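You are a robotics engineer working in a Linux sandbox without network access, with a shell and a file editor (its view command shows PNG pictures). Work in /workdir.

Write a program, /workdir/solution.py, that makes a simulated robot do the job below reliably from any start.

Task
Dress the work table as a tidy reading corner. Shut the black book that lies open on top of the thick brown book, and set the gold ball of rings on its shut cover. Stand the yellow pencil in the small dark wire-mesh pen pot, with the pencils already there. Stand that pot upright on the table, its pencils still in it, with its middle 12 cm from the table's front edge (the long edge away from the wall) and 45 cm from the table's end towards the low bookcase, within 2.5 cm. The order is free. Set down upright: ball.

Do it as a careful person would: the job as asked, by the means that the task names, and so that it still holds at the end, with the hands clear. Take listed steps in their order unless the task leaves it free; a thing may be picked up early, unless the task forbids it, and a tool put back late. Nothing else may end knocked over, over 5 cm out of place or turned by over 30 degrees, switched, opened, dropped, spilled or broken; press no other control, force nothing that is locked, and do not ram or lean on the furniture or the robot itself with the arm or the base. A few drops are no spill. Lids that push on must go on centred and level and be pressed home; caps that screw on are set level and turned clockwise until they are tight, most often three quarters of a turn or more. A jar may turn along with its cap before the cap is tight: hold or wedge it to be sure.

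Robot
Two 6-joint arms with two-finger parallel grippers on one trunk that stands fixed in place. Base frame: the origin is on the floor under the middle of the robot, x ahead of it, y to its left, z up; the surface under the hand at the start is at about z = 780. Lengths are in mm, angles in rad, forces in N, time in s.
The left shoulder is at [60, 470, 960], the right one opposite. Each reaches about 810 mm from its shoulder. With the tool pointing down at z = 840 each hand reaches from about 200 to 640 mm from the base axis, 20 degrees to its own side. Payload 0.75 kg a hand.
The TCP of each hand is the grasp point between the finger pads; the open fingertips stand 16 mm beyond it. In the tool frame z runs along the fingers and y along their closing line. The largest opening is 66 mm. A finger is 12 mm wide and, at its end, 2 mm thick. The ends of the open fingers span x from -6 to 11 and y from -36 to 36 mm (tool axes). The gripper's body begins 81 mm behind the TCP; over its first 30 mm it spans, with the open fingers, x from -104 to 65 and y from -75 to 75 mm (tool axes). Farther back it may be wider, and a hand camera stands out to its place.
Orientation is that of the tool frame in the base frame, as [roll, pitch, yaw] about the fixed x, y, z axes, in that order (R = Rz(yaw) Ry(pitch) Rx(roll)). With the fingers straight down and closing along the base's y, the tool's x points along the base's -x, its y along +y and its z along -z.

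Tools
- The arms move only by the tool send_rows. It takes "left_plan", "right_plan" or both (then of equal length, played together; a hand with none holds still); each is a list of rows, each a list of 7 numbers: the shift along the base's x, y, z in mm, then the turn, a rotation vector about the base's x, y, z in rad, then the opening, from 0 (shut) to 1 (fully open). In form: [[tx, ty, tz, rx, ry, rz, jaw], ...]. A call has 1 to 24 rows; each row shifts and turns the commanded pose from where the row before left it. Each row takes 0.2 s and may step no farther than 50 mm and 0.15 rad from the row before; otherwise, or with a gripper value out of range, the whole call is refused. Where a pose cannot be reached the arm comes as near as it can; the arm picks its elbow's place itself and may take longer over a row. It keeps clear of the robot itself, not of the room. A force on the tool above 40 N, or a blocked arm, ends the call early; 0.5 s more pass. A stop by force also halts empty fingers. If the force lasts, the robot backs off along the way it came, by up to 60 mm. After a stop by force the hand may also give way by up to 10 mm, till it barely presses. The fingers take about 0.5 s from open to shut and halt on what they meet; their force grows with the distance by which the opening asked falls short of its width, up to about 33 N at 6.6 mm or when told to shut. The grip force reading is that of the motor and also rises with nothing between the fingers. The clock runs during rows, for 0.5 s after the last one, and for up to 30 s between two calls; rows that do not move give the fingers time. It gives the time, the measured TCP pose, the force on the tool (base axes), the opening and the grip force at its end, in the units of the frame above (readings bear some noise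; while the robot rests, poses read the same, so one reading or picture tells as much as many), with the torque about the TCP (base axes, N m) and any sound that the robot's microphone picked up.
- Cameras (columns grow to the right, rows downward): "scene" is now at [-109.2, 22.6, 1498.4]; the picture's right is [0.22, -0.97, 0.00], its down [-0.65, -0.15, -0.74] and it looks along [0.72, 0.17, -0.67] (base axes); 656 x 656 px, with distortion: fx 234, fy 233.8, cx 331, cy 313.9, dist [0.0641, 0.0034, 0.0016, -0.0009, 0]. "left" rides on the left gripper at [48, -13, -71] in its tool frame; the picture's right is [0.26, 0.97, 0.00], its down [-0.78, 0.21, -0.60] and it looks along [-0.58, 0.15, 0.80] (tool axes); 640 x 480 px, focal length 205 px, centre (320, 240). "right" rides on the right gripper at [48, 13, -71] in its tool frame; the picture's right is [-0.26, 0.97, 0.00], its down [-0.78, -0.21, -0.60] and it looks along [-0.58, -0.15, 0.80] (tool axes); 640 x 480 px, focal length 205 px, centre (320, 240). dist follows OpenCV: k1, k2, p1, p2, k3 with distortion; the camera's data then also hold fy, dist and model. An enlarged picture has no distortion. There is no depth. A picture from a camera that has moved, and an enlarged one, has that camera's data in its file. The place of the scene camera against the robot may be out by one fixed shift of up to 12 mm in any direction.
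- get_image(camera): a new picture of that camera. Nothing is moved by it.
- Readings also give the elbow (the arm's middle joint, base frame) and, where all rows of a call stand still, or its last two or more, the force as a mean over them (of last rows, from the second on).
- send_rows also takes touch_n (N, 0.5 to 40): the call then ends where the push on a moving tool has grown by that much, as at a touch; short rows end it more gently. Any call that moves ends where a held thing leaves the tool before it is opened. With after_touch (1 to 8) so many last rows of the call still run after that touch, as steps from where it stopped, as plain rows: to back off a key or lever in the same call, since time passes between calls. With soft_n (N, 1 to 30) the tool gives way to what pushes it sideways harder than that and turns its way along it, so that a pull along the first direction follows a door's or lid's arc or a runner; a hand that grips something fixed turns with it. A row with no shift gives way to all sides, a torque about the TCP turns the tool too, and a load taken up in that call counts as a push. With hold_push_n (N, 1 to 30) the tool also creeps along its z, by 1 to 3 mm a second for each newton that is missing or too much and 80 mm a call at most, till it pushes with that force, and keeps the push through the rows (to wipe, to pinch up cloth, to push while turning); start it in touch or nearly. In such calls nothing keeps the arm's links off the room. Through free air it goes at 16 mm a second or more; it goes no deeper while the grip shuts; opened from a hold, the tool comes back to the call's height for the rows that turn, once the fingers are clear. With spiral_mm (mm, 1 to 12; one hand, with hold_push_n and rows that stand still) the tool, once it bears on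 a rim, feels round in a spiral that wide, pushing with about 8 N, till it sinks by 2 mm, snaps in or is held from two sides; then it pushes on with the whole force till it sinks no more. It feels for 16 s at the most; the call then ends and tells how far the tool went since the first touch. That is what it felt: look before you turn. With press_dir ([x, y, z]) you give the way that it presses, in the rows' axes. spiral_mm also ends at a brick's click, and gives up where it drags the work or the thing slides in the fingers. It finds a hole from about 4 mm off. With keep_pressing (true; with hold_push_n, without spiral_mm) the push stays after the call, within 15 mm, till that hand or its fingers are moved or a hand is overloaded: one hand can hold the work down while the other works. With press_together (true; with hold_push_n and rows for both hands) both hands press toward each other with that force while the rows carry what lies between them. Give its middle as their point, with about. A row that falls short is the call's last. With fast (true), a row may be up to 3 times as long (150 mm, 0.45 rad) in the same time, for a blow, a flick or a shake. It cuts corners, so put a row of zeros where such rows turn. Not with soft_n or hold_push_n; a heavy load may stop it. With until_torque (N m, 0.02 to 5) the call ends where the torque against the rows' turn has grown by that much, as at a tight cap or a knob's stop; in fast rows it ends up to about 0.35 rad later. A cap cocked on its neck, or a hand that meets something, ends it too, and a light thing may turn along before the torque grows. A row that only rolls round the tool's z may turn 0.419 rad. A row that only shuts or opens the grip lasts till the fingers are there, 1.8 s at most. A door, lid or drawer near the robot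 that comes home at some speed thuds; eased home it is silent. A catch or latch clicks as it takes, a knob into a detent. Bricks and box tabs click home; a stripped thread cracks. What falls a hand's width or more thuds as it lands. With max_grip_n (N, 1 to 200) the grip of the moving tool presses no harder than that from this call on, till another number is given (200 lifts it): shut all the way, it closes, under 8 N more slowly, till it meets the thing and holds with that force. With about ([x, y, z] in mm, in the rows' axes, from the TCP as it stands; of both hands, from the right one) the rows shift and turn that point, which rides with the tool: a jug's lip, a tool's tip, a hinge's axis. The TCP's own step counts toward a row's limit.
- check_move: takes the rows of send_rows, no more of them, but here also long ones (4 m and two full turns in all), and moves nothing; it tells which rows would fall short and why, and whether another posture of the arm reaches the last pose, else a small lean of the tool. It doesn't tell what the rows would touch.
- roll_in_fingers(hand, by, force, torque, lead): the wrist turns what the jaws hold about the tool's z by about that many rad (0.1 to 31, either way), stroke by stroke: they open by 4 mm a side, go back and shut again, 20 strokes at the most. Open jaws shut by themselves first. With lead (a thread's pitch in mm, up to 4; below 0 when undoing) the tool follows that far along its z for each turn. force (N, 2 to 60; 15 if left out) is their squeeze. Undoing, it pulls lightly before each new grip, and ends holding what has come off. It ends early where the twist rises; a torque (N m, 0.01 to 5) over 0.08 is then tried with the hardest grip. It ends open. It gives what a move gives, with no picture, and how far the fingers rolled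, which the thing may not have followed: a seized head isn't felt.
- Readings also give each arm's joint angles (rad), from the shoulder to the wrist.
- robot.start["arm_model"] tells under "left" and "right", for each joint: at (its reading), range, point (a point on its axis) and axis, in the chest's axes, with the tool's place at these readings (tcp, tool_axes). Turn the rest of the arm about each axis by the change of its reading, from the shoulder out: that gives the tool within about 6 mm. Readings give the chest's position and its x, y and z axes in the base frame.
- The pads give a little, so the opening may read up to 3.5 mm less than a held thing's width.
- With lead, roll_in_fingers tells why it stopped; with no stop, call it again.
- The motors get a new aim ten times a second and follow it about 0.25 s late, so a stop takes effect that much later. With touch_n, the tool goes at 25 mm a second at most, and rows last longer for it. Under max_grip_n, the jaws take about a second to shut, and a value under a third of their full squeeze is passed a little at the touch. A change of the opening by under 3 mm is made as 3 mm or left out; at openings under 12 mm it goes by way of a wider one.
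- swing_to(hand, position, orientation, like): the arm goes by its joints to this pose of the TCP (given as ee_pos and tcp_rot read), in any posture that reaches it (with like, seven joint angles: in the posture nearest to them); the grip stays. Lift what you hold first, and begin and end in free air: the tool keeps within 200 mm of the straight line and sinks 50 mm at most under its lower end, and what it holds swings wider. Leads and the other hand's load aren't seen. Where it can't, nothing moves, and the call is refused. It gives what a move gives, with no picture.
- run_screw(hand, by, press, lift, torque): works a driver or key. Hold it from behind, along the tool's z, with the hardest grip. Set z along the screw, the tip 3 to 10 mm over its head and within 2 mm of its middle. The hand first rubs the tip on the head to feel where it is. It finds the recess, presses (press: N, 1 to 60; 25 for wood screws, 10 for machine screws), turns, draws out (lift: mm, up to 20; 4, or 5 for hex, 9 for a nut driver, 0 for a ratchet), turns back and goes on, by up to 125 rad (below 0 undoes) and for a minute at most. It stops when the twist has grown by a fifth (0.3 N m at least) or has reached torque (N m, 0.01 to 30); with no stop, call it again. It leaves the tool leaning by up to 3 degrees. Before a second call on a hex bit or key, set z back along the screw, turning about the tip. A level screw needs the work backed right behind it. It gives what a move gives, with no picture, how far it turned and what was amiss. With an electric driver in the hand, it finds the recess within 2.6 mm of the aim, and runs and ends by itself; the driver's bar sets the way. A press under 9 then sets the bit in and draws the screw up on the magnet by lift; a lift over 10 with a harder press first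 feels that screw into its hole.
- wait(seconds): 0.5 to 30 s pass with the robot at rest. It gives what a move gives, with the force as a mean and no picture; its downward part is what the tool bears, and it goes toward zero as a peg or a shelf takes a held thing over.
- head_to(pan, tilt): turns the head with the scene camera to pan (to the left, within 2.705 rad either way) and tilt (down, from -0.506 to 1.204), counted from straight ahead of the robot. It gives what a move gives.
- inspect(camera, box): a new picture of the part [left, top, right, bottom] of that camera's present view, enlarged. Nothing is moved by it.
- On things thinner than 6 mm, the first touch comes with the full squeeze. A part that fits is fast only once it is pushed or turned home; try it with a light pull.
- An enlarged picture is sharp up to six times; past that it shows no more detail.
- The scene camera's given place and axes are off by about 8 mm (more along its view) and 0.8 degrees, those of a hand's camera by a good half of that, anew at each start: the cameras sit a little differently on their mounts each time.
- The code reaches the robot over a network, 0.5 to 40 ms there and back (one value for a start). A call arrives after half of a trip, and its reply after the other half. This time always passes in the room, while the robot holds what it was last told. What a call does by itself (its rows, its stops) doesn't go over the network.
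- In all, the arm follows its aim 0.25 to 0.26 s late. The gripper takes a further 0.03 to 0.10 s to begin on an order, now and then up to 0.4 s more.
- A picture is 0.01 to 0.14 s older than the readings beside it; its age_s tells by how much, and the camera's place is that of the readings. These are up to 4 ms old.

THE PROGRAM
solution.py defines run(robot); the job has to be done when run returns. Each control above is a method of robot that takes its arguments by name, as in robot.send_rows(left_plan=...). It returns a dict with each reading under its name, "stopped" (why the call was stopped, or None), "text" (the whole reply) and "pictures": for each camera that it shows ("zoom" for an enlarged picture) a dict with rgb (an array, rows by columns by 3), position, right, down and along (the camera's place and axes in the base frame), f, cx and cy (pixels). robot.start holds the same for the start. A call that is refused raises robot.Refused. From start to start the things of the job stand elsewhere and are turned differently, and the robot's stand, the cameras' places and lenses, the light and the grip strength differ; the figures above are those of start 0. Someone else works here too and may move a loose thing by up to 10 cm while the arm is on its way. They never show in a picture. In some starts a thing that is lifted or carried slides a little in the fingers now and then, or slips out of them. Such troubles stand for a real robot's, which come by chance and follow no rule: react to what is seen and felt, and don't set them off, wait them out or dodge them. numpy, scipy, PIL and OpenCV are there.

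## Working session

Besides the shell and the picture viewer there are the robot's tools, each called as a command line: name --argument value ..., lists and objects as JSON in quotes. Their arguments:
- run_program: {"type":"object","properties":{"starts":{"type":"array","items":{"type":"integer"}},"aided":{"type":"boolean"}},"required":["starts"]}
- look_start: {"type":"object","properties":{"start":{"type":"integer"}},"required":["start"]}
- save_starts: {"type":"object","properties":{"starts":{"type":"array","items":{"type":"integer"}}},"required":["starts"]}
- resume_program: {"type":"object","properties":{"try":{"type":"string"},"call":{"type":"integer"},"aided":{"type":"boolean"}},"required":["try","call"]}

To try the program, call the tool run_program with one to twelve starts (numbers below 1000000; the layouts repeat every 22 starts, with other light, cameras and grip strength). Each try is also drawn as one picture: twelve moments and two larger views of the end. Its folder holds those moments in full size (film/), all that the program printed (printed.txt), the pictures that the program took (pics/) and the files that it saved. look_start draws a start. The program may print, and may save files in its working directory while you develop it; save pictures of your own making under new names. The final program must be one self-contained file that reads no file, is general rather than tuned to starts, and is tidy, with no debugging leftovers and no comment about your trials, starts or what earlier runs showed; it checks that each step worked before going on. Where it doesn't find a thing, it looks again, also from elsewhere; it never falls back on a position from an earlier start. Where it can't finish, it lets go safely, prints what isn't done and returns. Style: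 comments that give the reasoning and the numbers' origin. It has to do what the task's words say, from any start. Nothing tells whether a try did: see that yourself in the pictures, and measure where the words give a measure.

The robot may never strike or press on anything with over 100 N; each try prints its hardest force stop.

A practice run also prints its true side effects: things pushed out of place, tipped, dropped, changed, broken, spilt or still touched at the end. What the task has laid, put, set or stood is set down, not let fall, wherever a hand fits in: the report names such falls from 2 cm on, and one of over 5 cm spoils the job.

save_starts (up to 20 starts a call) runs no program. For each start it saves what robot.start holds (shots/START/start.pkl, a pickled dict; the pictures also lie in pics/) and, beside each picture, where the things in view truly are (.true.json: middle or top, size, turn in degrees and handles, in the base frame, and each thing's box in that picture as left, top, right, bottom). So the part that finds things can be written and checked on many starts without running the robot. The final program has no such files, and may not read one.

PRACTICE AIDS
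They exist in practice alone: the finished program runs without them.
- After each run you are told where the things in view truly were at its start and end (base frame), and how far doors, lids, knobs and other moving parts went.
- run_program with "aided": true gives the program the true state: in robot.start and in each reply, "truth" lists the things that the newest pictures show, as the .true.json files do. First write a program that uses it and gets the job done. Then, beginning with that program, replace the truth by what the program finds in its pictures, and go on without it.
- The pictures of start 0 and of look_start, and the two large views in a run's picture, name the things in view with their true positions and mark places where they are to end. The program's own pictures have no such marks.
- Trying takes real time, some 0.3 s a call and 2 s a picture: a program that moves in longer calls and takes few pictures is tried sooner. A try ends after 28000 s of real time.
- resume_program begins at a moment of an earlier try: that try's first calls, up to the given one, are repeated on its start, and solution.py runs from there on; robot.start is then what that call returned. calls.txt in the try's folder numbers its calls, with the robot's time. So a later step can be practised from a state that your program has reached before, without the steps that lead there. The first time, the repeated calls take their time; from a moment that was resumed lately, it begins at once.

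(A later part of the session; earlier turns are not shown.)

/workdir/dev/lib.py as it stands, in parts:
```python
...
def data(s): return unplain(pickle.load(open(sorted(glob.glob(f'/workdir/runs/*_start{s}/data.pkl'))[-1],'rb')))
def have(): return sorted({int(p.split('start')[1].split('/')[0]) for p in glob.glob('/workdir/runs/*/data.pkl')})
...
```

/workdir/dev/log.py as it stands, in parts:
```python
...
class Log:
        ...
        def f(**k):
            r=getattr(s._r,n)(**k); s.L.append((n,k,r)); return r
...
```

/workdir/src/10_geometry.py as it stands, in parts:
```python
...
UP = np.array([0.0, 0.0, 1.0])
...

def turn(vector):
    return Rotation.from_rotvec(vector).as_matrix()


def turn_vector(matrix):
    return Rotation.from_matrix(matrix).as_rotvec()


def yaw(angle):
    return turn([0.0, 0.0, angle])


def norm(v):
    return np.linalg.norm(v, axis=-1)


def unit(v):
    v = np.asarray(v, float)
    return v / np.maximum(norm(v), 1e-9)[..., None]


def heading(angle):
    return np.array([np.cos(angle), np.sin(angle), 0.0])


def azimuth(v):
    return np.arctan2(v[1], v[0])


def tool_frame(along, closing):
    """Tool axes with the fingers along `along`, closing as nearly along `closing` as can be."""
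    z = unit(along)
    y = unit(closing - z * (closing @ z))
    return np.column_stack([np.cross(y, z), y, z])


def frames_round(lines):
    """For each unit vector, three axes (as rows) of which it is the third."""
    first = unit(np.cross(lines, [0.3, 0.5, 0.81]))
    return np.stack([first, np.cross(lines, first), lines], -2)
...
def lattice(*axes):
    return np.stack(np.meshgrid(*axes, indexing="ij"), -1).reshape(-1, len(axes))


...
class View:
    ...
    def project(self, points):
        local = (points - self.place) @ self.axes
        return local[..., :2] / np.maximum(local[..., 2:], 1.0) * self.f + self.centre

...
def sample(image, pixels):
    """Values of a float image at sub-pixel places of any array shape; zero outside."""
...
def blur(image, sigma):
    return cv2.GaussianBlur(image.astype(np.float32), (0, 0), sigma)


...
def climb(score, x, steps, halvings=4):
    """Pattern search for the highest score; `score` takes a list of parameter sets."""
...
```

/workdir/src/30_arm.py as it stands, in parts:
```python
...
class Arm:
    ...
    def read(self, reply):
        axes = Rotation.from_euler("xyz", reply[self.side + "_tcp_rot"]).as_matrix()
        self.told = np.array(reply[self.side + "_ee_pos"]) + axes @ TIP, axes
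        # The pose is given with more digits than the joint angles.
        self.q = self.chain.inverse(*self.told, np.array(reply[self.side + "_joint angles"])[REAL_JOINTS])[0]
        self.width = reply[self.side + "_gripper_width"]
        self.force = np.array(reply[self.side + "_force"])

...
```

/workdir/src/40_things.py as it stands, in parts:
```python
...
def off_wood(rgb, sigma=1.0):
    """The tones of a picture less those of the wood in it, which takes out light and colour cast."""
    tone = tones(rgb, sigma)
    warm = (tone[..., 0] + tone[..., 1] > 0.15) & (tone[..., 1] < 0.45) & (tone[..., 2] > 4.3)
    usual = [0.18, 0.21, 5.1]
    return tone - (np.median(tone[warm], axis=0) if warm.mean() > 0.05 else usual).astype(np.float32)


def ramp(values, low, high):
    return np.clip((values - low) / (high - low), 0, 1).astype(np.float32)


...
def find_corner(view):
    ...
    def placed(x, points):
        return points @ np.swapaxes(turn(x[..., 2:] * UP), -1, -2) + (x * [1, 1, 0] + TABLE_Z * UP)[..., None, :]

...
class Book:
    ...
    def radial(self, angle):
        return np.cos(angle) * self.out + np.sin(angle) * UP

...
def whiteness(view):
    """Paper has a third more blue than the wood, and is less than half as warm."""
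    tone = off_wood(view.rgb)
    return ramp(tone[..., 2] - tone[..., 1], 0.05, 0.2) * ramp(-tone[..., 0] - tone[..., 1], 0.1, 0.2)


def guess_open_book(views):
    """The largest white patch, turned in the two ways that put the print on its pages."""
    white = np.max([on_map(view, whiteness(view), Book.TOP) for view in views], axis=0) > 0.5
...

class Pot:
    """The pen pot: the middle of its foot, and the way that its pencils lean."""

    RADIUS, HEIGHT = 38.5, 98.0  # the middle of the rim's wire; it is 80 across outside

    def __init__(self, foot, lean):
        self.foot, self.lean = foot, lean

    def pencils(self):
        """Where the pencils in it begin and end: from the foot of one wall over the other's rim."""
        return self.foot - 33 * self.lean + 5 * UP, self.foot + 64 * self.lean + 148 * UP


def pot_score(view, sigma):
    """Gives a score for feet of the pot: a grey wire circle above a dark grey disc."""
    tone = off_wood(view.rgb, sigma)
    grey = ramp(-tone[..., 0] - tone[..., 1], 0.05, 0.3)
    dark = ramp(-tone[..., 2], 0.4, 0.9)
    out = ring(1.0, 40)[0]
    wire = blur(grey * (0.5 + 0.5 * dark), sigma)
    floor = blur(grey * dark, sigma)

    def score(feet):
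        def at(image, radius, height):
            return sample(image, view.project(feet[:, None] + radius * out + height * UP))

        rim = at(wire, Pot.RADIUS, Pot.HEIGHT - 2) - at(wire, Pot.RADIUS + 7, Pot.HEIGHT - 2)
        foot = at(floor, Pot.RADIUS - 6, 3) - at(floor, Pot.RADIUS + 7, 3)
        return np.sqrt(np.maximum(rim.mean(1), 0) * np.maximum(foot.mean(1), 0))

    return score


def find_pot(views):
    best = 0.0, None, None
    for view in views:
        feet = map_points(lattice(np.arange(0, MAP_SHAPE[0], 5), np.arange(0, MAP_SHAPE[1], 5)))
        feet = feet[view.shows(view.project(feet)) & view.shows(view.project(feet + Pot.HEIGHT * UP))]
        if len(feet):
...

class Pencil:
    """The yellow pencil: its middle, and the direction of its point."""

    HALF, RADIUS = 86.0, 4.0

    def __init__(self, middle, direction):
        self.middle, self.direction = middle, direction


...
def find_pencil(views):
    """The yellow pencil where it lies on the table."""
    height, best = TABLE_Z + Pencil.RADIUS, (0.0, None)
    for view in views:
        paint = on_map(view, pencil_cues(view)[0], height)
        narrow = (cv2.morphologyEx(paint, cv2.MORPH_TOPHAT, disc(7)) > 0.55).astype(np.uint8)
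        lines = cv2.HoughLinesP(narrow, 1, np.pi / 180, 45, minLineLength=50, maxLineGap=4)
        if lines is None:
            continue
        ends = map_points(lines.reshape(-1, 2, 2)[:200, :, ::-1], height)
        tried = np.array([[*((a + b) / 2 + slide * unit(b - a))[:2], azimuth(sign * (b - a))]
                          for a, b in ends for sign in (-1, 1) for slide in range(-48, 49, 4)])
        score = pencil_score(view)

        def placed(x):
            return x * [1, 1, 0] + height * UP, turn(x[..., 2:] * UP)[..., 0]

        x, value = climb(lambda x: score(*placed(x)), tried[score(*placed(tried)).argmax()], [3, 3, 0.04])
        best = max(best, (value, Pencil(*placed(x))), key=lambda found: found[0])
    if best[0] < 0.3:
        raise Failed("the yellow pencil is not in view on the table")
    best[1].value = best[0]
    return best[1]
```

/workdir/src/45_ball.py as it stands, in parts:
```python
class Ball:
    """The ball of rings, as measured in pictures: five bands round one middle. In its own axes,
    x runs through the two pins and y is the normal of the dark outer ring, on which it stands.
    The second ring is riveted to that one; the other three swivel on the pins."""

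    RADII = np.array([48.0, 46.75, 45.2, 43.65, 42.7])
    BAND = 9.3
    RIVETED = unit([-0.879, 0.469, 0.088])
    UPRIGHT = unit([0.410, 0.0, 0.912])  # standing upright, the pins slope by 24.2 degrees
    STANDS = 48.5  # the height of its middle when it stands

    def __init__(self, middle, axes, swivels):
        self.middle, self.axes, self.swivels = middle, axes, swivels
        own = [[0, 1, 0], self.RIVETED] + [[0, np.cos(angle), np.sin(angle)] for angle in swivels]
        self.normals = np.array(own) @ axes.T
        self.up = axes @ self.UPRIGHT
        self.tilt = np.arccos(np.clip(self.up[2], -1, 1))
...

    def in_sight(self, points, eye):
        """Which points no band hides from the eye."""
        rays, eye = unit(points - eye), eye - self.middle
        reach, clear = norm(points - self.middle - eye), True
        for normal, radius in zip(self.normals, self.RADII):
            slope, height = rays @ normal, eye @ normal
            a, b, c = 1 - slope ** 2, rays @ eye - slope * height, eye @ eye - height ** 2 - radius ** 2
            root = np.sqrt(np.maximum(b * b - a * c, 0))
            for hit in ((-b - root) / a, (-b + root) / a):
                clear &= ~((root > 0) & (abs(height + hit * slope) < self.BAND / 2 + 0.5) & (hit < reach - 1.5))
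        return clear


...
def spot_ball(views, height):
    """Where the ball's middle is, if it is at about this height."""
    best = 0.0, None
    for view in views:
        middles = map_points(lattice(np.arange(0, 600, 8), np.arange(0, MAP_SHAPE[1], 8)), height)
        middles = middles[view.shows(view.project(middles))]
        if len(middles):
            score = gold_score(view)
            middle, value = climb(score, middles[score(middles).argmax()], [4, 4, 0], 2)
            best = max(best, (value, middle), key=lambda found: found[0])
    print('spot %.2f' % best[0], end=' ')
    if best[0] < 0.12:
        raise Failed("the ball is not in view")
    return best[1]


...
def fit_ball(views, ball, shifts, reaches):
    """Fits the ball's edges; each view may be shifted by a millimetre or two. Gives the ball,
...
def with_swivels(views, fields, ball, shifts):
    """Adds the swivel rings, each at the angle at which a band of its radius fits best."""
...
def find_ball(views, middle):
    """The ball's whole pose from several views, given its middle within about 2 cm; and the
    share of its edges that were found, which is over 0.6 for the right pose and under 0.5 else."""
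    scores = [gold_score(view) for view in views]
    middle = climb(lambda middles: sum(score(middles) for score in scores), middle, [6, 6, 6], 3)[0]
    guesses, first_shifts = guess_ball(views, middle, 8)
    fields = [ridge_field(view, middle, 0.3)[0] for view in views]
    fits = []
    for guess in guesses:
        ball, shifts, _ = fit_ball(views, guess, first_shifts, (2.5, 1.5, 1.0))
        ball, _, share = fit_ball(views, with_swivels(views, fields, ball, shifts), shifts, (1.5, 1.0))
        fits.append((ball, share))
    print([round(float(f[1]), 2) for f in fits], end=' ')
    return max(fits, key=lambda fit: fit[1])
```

```bash
cd /workdir; python - <<'EOF'
s=open('src/45_ball.py').read()
s=s.replace('''        ball, _, share = fit_ball(views, with_swivels(views, fields, ball, shifts), shifts, (1.5, 1.0))
        fits.append((ball, share))
    print([round(float(f[1]), 2) for f in fits], end=' ')
    return max(fits, key=lambda fit: fit[1])
''','''        fits.append(fit_ball(views, with_swivels(views, fields, ball, shifts), shifts, (1.5, 1.0)))
    # A ring seen on edge fits any radius, so the rings' even spread gets a hearing of its own.
    ball, shifts, _ = max(fits, key=lambda fit: fit[2])
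    fits.append(fit_ball(views, Ball(ball.middle, ball.axes, Ball.SPREAD), shifts, (1.5, 1.0)))
    return max(fits, key=lambda fit: fit[2])[::2]
''').replace("over 0.6 for the right pose and under 0.5 else","over 0.7 for the right pose and under 0.65 else")
s=s.replace('''    UPRIGHT =''','''    SPREAD = np.radians([84.0, -62.0, 24.0])  # the swivel rings' angles while nothing has turned them
    UPRIGHT =''')
s=s.replace("    print('spot %.2f' % best[0], end=' ')\n","")
s=s.replace('''    def in_sight(self, points, eye):''','''    def gap(self, points, without):
        """The distance of points from all its bands but one."""
        points = points - self.middle
        heights = points @ np.delete(self.normals, without, 0).T
        radii = np.sqrt(np.maximum((points ** 2).sum(-1, keepdims=True) - heights ** 2, 0))
        return np.hypot(np.maximum(abs(heights) - self.BAND / 2, 0), radii - np.delete(self.RADII, without)).min(-1)

    def in_sight(self, points, eye):''')
open('src/45_ball.py','w').write(s)

g=open('src/10_geometry.py').read()
g=g.replace('''    z = unit(along)
    y = unit(closing - z * (closing @ z))
    return np.column_stack([np.cross(y, z), y, z])
''','''    z = unit(along)
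    x = unit(np.cross(closing, z))
    return np.stack(np.broadcast_arrays(x, np.cross(z, x), z), -1)


def spun(matrices, vectors):
    return (matrices @ vectors[..., None])[..., 0]
''')
g=g.replace('''def turn(vector):
    return Rotation.from_rotvec(vector).as_matrix()


def turn_vector(matrix):
    return Rotation.from_matrix(matrix).as_rotvec()


def yaw(angle):
    return turn([0.0, 0.0, angle])
''','''def turn(vector):
    return Rotation.from_rotvec(np.reshape(vector, (-1, 3))).as_matrix().reshape(*np.shape(vector), 3)


def turn_vector(matrix):
    return Rotation.from_matrix(matrix.reshape(-1, 3, 3)).as_rotvec().reshape(matrix.shape[:-1])


def yaw(angle):
    return turn(np.multiply.outer(angle, UP))
''')
g=g.replace("    return np.array([np.cos(angle), np.sin(angle), 0.0])","    return np.stack([np.cos(angle), np.sin(angle), 0 * angle], -1)")
g=g.replace("    return np.arctan2(v[1], v[0])","    return np.arctan2(v[..., 1], v[..., 0])")
open('src/10_geometry.py','w').write(g)

t=open('src/40_things.py').read()
import re
t=re.sub(r" *print\(round\(.*\n","",t)
t=t.replace("turn(x[..., 2:] * UP)[..., 0]","heading(x[..., 2])").replace("turn(x[..., 2:] * UP)","yaw(x[..., 2])")
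t=t.replace("        return np.cos(angle) * self.out + np.sin(angle) * UP","        return np.multiply.outer(np.cos(angle), self.out) + np.multiply.outer(np.sin(angle), UP)")
a=t.index("class Pot"); b=t.index("def pot_score")
t=t[:a]+'''class Pot:
    """The pen pot: the middle of its foot, and the two ends of each pencil that stands in it."""

    RADIUS, HEIGHT, FLOOR = 38.5, 98.0, 3.0  # to the middle of the rim's wire; it is 80 across

    def __init__(self, foot, pencils):
        self.foot, self.pencils = foot, pencils


def leaning(foot, x):
    """The ends of pencils in the pot at `foot` that reach from the foot of its wall at one
    heading over its rim at another."""
    low = foot + 32 * heading(x[..., 0]) + 6 * UP
    return low, low + 2 * Pencil.HALF * unit(foot + 32 * heading(x[..., 1]) + Pot.HEIGHT * UP - low)


def find_leaning(views, paints, foot):
    """The ends of the pencil of some paint in the pot, and how much of it shows that paint."""
    paints = [blur(paint, 2 * view.f / norm(foot - view.place)) for view, paint in zip(views, paints)]
    shares = np.linspace(0.14, 0.9, 40)[:, None]

    def seen(x):
        low, high = leaning(foot, x)
        pixels = [view.project(low[:, None] + shares * (high - low)[:, None]) for view in views]
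        lengths = [norm(p[:, -1] - p[:, 0]) * norm(foot - view.place) / view.f for view, p in zip(views, pixels)]
        return np.array([sample(paint, p).mean(1) for paint, p in zip(paints, pixels)]), np.array(lengths)

    def score(x):
        paint, lengths = seen(x)
        # A pencil slides until it lies nearly right across the pot.
        return ((paint - 0.1) * lengths).mean(0) - 15 * (1 + np.cos(x[:, 1] - x[:, 0]))

    tried = lattice(*[np.arange(0, 2 * np.pi, 0.1)] * 2)
    x = climb(score, tried[score(tried).argmax()], [0.05, 0.05], 1)[0]
    return np.array(leaning(foot, x)), seen(x[None])[0].mean()


'''+t[b:]
a=t.index("    tone = off_wood(view.rgb)\n    paint = np.maximum"); b=t.index("class Pencil")
t=t[:a]+'''    tone = off_wood(view.rgb)
    paints = ramp(tone[..., 0], 0.3, 0.7), ramp(-tone[..., 1], 0.45, 0.7)  # red and blue
    return Pot(foot, np.array([find_leaning([view], [paint], foot)[0] for paint in paints]))


'''+t[b:]
t=t.replace("    best[1].value = best[0]\n","")
open('src/40_things.py','w').write(t)
EOF
python - <<'EOF'
exec(open('/workdir/dev/lib.py').read())
for s in have():
    D=data(s)
    for v in (D['sweep'],[D['pot']],[D['hpot'][0][1]]):
        p=find_pot(v); print((p.pencils-p.foot)[...,:2].round().astype(int).ravel(),end=' ')
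    print()
print('truth red', np.r_[3,-17]+np.outer([-48,48],heading(np.radians(-99))[:2]).ravel().reshape(2,2),'blue',np.r_[-10,-16]+np.outer([-48,48],heading(np.radians(-91))[:2]))
EOF
```

```text
[  9  31   7 -65  -6  31  -7 -65] [  9  31   1 -66 -10  31 -14 -64] [ 11  30  -6 -66  -7  31 -11 -65] 
[ 11  30   0 -66  -7  31  -9 -65] [ 11  30   2 -66  -6  31  -7 -65] [ 13  29 -10 -65  -8  31 -13 -64] 
[ 12  30   4 -65  -6  31  -6 -66] [ 12  30   4 -65  -6  31  -5 -66] [ 13  29 -11 -65  -8  31 -12 -64] 
[  6  31   6 -66  -9  31 -10 -65] [  8  31   4 -66  -9  31 -12 -64] [  9  31  -4 -66  -7  31 -12 -64] 
[ 10  30   4 -65  -6  31  -3 -66] [  9  31   4 -66  -8  31  -5 -66] [ 12  30  -9 -65 -10  31  -9 -65] 
[ 11  30   4 -65  -6  31  -7 -65] [ 10  30   4 -65  -7  31  -8 -65] [ 12  30  -4 -66  -6  31  -9 -65] 
[ 21  24 -55 -36  -7  31 -12 -64] [ 10  30   1 -66  -8  31 -12 -64] [  9  31  -7 -66  -8  31 -14 -64] 
truth red [[ 10.5  30.4]
 [ -4.5 -64.4]] blue [[ -9.2  32. ]
 [-10.8 -64. ]]
```

```bash
cd /workdir && ls && wc -l src/*.py && cat src/10_geometry.py src/20_table.py
```

```text
dev
mk
pics
runs
shots
solution.py
src
start0
  220 src/10_geometry.py
  174 src/20_table.py
  312 src/30_arm.py
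  272 src/40_things.py
  190 src/45_ball.py
 1168 total
import cv2
import numpy as np
from scipy.optimize import least_squares
from scipy.spatial import cKDTree
from scipy.spatial.transform import Rotation

# Lengths are in mm and angles in rad unless a name or comment says degrees.
TABLE_Z = 780.0
UP = np.array([0.0, 0.0, 1.0])
TOOL_DOWN = np.diag([-1.0, 1.0, -1.0])  # fingers down, closing along y


class Failed(Exception):
    """A step did not work; the text says how."""


# ---------------------------------------------------------------- geometry

def turn(vector):
    return Rotation.from_rotvec(np.reshape(vector, (-1, 3))).as_matrix().reshape(*np.shape(vector), 3)


def turn_vector(matrix):
    return Rotation.from_matrix(matrix.reshape(-1, 3, 3)).as_rotvec().reshape(matrix.shape[:-1])


def yaw(angle):
    return turn(np.multiply.outer(angle, UP))


def norm(v):
    return np.linalg.norm(v, axis=-1)


def unit(v):
    v = np.asarray(v, float)
    return v / np.maximum(norm(v), 1e-9)[..., None]


def heading(angle):
    return np.stack([np.cos(angle), np.sin(angle), 0 * angle], -1)


def azimuth(v):
    return np.arctan2(v[..., 1], v[..., 0])


def tool_frame(along, closing):
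    """Tool axes with the fingers along `along`, closing as nearly along `closing` as can be."""
    z = unit(along)
    x = unit(np.cross(closing, z))
    return np.stack(np.broadcast_arrays(x, np.cross(z, x), z), -1)


def spun(matrices, vectors):
    return (matrices @ vectors[..., None])[..., 0]


def frames_round(lines):
    """For each unit vector, three axes (as rows) of which it is the third."""
    first = unit(np.cross(lines, [0.3, 0.5, 0.81]))
    return np.stack([first, np.cross(lines, first), lines], -2)


def between(a, b, share):
    """The pose (place, axes) that lies `share` of the way from pose a to pose b."""
    return a[0] + share * (b[0] - a[0]), turn(share * turn_vector(b[1] @ a[1].T)) @ a[1]


def apart(a, b):
    """The distance between two poses; a rad counts as 250 mm."""
    return max(norm(b[0] - a[0]), 250 * norm(turn_vector(b[1] @ a[1].T)))


def lattice(*axes):
    return np.stack(np.meshgrid(*axes, indexing="ij"), -1).reshape(-1, len(axes))


# ---------------------------------------------------------------- pictures

class View:
    """A picture without distortion, and the pose of the camera that took it."""

    def __init__(self, picture):
        self.rgb = picture["rgb"]
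        self.place = np.array(picture["position"], float)
        axes = np.column_stack([picture["right"], picture["down"], picture["along"]])
        self.axes = Rotation.from_matrix(axes).as_matrix()
        self.f = picture["f"]
        self.centre = np.array([picture["cx"], picture["cy"]])

    def project(self, points):
        local = (points - self.place) @ self.axes
        return local[..., :2] / np.maximum(local[..., 2:], 1.0) * self.f + self.centre

    def rays(self, pixels):
        flat = (pixels - self.centre) / self.f
        return np.concatenate([flat, np.ones_like(flat[..., :1])], -1) @ self.axes.T

    def on_plane(self, pixels, height=TABLE_Z):
        rays = self.rays(pixels)
        return self.place + rays * (height - self.place[2]) / rays[..., 2:]

    def shows(self, pixels, margin=1):
        size = np.array(self.rgb.shape[1::-1])
        return np.all((pixels >= margin) & (pixels < size - 1 - margin), axis=-1)

    def across(self, points, directions):
        """Pixels of points on lines, and the unit normals of those lines in the picture."""
        pixels = self.project(points)
        along = unit(self.project(points + 0.1 * directions) - pixels)
        return pixels, np.stack([-along[..., 1], along[..., 0]], -1)


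def sample(image, pixels):
    """Values of a float image at sub-pixel places of any array shape; zero outside."""
    flat = pixels.reshape(-1, 2).astype(np.float32)
    count = len(flat)
    # remap wants a two-dimensional list of places with sides under 32768.
    flat = np.concatenate([flat, np.zeros((1024 - count % 1024, 2), np.float32)])
    values = cv2.remap(image, flat.reshape(-1, 1024, 2), None, cv2.INTER_LINEAR)
    return values.reshape(-1, *image.shape[2:])[:count].reshape(pixels.shape[:-1] + image.shape[2:])


def blur(image, sigma):
    return cv2.GaussianBlur(image.astype(np.float32), (0, 0), sigma)


def disc(radius):
    return cv2.getStructuringElement(cv2.MORPH_ELLIPSE, (2 * radius + 1, 2 * radius + 1))


def tones(rgb, sigma=1.0):
    """Log red/green, log green/blue and log green: a colour cast or the exposure only shifts them."""
    logs = np.log(blur(rgb, sigma) + 4)
    return np.stack([logs[..., 0] - logs[..., 1], logs[..., 1] - logs[..., 2], logs[..., 1]], -1)


def edge_field(rgb, sigma):
    """Colour edges as vectors of doubled angle, so that it doesn't matter which side is darker."""
    logs = blur(np.log(rgb.astype(np.float32) + 8), sigma)
    gx, gy = cv2.Sobel(logs, -1, 1, 0) / 8, cv2.Sobel(logs, -1, 0, 1) / 8
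    xx, xy, yy = (gx * gx).sum(-1), (gx * gy).sum(-1), (gy * gy).sum(-1)
    return np.stack([xx - yy, 2 * xy], -1) / np.sqrt(xx + yy + 1e-4)[..., None]


def edge_strength(field, pixels, normals):
    """How strong an edge with these normals is at these pixels; negative for one that crosses."""
    value = sample(field, pixels)
    nx, ny = normals[..., 0], normals[..., 1]
    return value[..., 0] * (nx * nx - ny * ny) + value[..., 1] * 2 * nx * ny


def snap(strength, pixels, normals, reach):
    """Slides each pixel along its normal to the best `strength` within reach, near ones preferred."""
    steps = np.linspace(-reach, reach, 33)
    values = strength(pixels[:, None] + steps[:, None] * normals[:, None], normals[:, None])
    best = (values * (1 - 0.3 * (steps / reach) ** 2)).argmax(1)
    return pixels + steps[best, None] * normals, values[np.arange(len(best)), best]


def rise(image):
    """A strength for snap(): how much the image grows along the normal."""
    return lambda pixels, normals: sample(image, pixels + normals) - sample(image, pixels - normals)


def outline_points(segments, count):
    """Points spread over the middle of each (from, to) segment, and the segments' directions."""
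    segments = np.asarray(segments, float)
    spans = segments[:, 1] - segments[:, 0]
    shares = np.linspace(0.1, 0.9, count)[:, None]
    points = segments[:, None, 0] + shares * spans[:, None]
    return points.reshape(-1, 3), np.repeat(unit(spans), count, axis=0)


def ring(radius, count):
    """Points on a level circle round the origin, and its directions there."""
    angles = np.linspace(0, 2 * np.pi, count, endpoint=False)
    out = np.column_stack([np.cos(angles), np.sin(angles), 0 * angles])
    return radius * out, np.cross(UP, out)


def climb(score, x, steps, halvings=4):
    """Pattern search for the highest score; `score` takes a list of parameter sets."""
    moves = lattice(*[(0, -1, 1)] * len(x)) * np.asarray(steps, float)
    for _ in range(halvings + 1):
        for _ in range(8):
            values = score(x + moves)
            x = x + moves[values.argmax()]
            if values.argmax() == 0:
                break
        moves = moves / 2
    return x, values.max()


def fit_edges(views, model, x, spread, reaches):
    """Fits a model's edges to those in the views. model(x, view) gives points on its edges, their
    directions and which are in sight; spread is how far x may be off, and the reaches (mm) how
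    far edges are sought in each round. Gives x and the share of the points that found an edge."""
    fields = [edge_field(view.rgb, 1.2) for view in views]
    first, spread = np.array(x, float), np.asarray(spread, float)
    for reach in reaches:
        found, wanted = [], 0
        for view, field in zip(views, fields):
            points, directions, clear = model(x, view)
            pixels, normals = view.across(points, directions)
            scale = view.f / np.median((points - view.place) @ view.axes[:, 2])
            edges, strength = snap(lambda p, n: edge_strength(field, p, n), pixels, normals, reach * scale)
            clear = clear & view.shows(pixels)
            found.append((edges, normals / scale, clear & (strength > 0.012)))
            wanted += clear.sum()

        def misfit(u):
            parts = [((view.project(model(first + u * spread, view, sight=False)[0]) - edges) * normals).sum(1)[good]
                     for view, (edges, normals, good) in zip(views, found)]
            return np.concatenate([np.concatenate(parts) / (0.2 * reach), u])

        fit = least_squares(misfit, (x - first) / spread, loss="cauchy", max_nfev=12)
        x = first + fit.x * spread
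    return x, np.sum(abs(fit.fun[:-len(x)]) < 2) / max(wanted, 1)


# ---------------------------------------------------------------- the table as a map

# The arms read their pose several degrees wrong, so the table's wood grain is the reference:
# the head camera maps it, and each picture of a hand camera is matched against that map.
# A map has one pixel per mm, rows along x and columns along y, over all that the arms reach.
MAP_CORNER = np.array([140.0, -800.0])
MAP_SHAPE = (760, 1550)
MAP_XY = lattice(np.arange(MAP_SHAPE[0]), np.arange(MAP_SHAPE[1])).reshape(*MAP_SHAPE, 2) + MAP_CORNER
MAP_XY = MAP_XY.astype(np.float32)
MAP_PIVOT = np.array([450.0, -50.0, TABLE_Z])  # stays put when the map is corrected


def map_points(cells, height=TABLE_Z):
    cells = np.asarray(cells, float)
    return np.concatenate([cells + MAP_CORNER, np.full_like(cells[..., :1], height)], -1)


def map_pixels(points):
    return (np.asarray(points)[..., :2] - MAP_CORNER)[..., ::-1]


def flatten(view, height=TABLE_Z, coarsest=3.5):
    """A picture as a map of the level plane at `height`, and where it has detail (mm a pixel)."""
    offset = map_points([0, 0], height) - view.place
    to_camera = view.axes.T @ np.column_stack([[0, 1, 0], [1, 0, 0], offset])
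    lens = np.array([[view.f, 0, view.centre[0]], [0, view.f, view.centre[1]], [0, 0, 1]])

    def warp(image):
        return cv2.warpPerspective(image, lens @ to_camera, MAP_SHAPE[::-1],
                                   flags=cv2.INTER_LINEAR | cv2.WARP_INVERSE_MAP)

    depth = (MAP_XY - MAP_CORNER.astype(np.float32)) @ to_camera[2, 1::-1] + to_camera[2, 2]
    # One pixel covers depth^3 / (f^2 * height of the camera) square mm of the plane.
    deepest = ((coarsest * view.f) ** 2 * max(view.place[2] - height, 1.0)) ** (1 / 3)
    seen = warp(np.full(view.rgb.shape[:2], 255, np.uint8)) == 255
    return warp(view.rgb), seen & (depth > 20) & (depth < deepest)


def wood_tone(rgb, seen):
    """The tones of bare wood in a map: the commonest warm colour of the table's front part."""
    tone = tones(rgb, 1.5)
    warm = seen & (tone[..., 0] + tone[..., 1] > 0.15) & (tone[..., 1] < 0.7) & (tone[..., 2] > 4)
    front = warm & (MAP_XY[..., 0] > 260) & (MAP_XY[..., 0] < 620) & (abs(MAP_XY[..., 1] + 100) < 620)
    if front.sum() < 1000:
        raise Failed("the table is not in view")
    return tone, np.median(tone[front], axis=0)


def bare_wood(rgb, seen):
    tone, wood = wood_tone(rgb, seen)
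    # The grain and soft shadows stay within these shifts of tone; the things on the table don't.
    return seen & np.all(abs(tone - wood) < [0.11, 0.15, 0.6], axis=-1)


def grain(rgb, seen):
    """The fine pattern of the wood at even contrast, zero elsewhere, and where the wood is."""
    wood = cv2.morphologyEx(bare_wood(rgb, seen).astype(np.uint8), cv2.MORPH_CLOSE, disc(2))
    wood = cv2.erode(wood, disc(2)).astype(np.float32)

    def smooth(image, sigma):
        return blur(image * wood, sigma) / (blur(wood, sigma) + 1e-4)

    light = np.log(rgb.astype(np.float32).mean(-1) + 4)
    fine = smooth(light, 1.1) - smooth(light, 4)
    return np.clip(fine / np.sqrt(smooth(fine * fine, 8) + 1e-5), -2.5, 2.5) * wood, wood


def mosaic(views, height=TABLE_Z):
    rgb, seen = np.zeros(MAP_SHAPE + (3,), np.uint8), np.zeros(MAP_SHAPE, bool)
    for view in views:
        part, inside = flatten(view, height)
        rgb[inside] = part[inside]
        seen |= inside
    return rgb, seen


def peak_offset(left, middle, right):
    return 0.5 * (left - right) / min(left - 2 * middle + right, -1e-9)


class GrainMap:
    PATCH = 22  # half the side of a patch: enough streaks to be unique

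    def __init__(self, views):
        self.grain, self.wood = grain(*mosaic(views))

    def match(self, view, reach):
        """Pixels of a hand camera's view and the table points they show, sought within reach."""
        pattern, wood = grain(*flatten(view))
        half = self.PATCH
        side = (2 * half + 1,) * 2
        usable = cv2.blur(wood, side) > 0.7
        usable &= cv2.blur(self.wood, side) > (0.1 if reach > 20 else 0.6)
        # Some 400 patches spread evenly over what is usable.
        step = int(max(9, np.sqrt(usable.sum() / 400)))
        cells = np.argwhere(usable[half:-half:step, half:-half:step]) * step + half
        pairs = []
        for i, j in cells:
            patch = pattern[i - half:i + half + 1, j - half:j + half + 1]
            top, left = max(i - half - reach, 0), max(j - half - reach, 0)
            window = self.grain[top:i + half + reach + 1, left:j + half + reach + 1]
            score = cv2.matchTemplate(window, patch, cv2.TM_CCORR) / ((patch ** 2).sum() + 1e-6)
            a, b = np.unravel_index(score.argmax(), score.shape)
            if score[a, b] > 0.25 and 0 < a < len(score) - 1 and 0 < b < score.shape[1] - 1:
                pairs.append([i, j, top + half + a + peak_offset(*score[a - 1:a + 2, b]),
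                              left + half + b + peak_offset(*score[a, b - 1:b + 2])])
        if len(pairs) < 16:
            raise Failed("too little wood grain in view")
        pairs = np.array(pairs)
        _, agree = cv2.findHomography(pairs[:, :2], pairs[:, 2:], cv2.RANSAC,
                                      3.0 if reach > 20 else 1.5, maxIters=5000)
        if agree is None or agree.sum() < 16:
            raise Failed("the wood grain in view doesn't match the map")
        pairs = pairs[agree.ravel() > 0]
        return view.project(map_points(pairs[:, :2])), map_points(pairs[:, 2:])


class Head:
    """The head camera. It keeps one pose, so that one correction of that pose holds throughout."""

    def __init__(self, robot):
        self.robot = robot
        robot.head_to(pan=0.0, tilt=0.87)  # towards the middle of the table, 500 ahead
        robot.wait(seconds=0.5)
        self.whole = robot.get_image(camera="scene")["pictures"]["scene"]
        self.told = View(self.whole)
        self.place, self.axes = self.told.place, self.told.axes

    def posed(self, view):
        view.place, view.axes = self.place, self.axes
        return view

    def zoom(self, point, radius):
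        """An enlarged picture of all within `radius` of a point."""
        local = (np.asarray(point, float) - self.place) @ self.axes
        flat = local[:2] / local[2]
        k1, k2 = self.whole["dist"][:2]
        middle = flat * (1 + k1 * (flat @ flat) + k2 * (flat @ flat) ** 2) * self.told.f + self.told.centre
        half = self.told.f * radius / local[2]
        middle = np.clip(middle, half, np.array(self.told.rgb.shape[1::-1]) - half)
        box = [int(v) for v in (*(middle - half), *(middle + half))]
        return self.posed(View(self.robot.inspect(camera="scene", box=box)["pictures"]["zoom"]))

    def sweep(self):
        """Three pictures that cover the table at about 1 mm a pixel."""
        return [self.zoom([470, y, TABLE_Z], 290) for y in (-420, 320, -50)]

    def level(self, sightings):
        """Corrects the camera's tilt: only at the right tilt is the map a true likeness of the
        table, which the hand cameras' (view, pixels, map points) fit without strain."""

        def tilted(x):
            lean = turn([x[0] / 500, x[1] / 500, 0])
            return lean, MAP_PIVOT + lean @ (self.place - MAP_PIVOT)

        def misfit(x):
            lean, place = tilted(x)
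            parts = [x[:2] / 10]  # the stated error of about 1 degree
            for (view, pixels, points), move in zip(sightings, x[2:].reshape(-1, 6)):
                ends = []
                for origin, rays in ((place, (points - self.place) @ lean.T),
                                     (view.place + move[:3], view.rays(pixels) @ turn(move[3:] / 200).T)):
                    ends.append(origin[:2] + rays[:, :2] * (TABLE_Z - origin[2]) / rays[:, 2:])
                parts.append((ends[0] - ends[1]).ravel() / 0.5)
            return np.concatenate(parts)

        lean, self.place = tilted(least_squares(misfit, np.zeros(2 + 6 * len(sightings)), loss="soft_l1").x)
        self.axes = lean @ self.axes

    def rescale(self, factor):
        """Corrects the camera's distance from the table, which sets the map's scale."""
        self.place = MAP_PIVOT + factor * (self.place - MAP_PIVOT)
```

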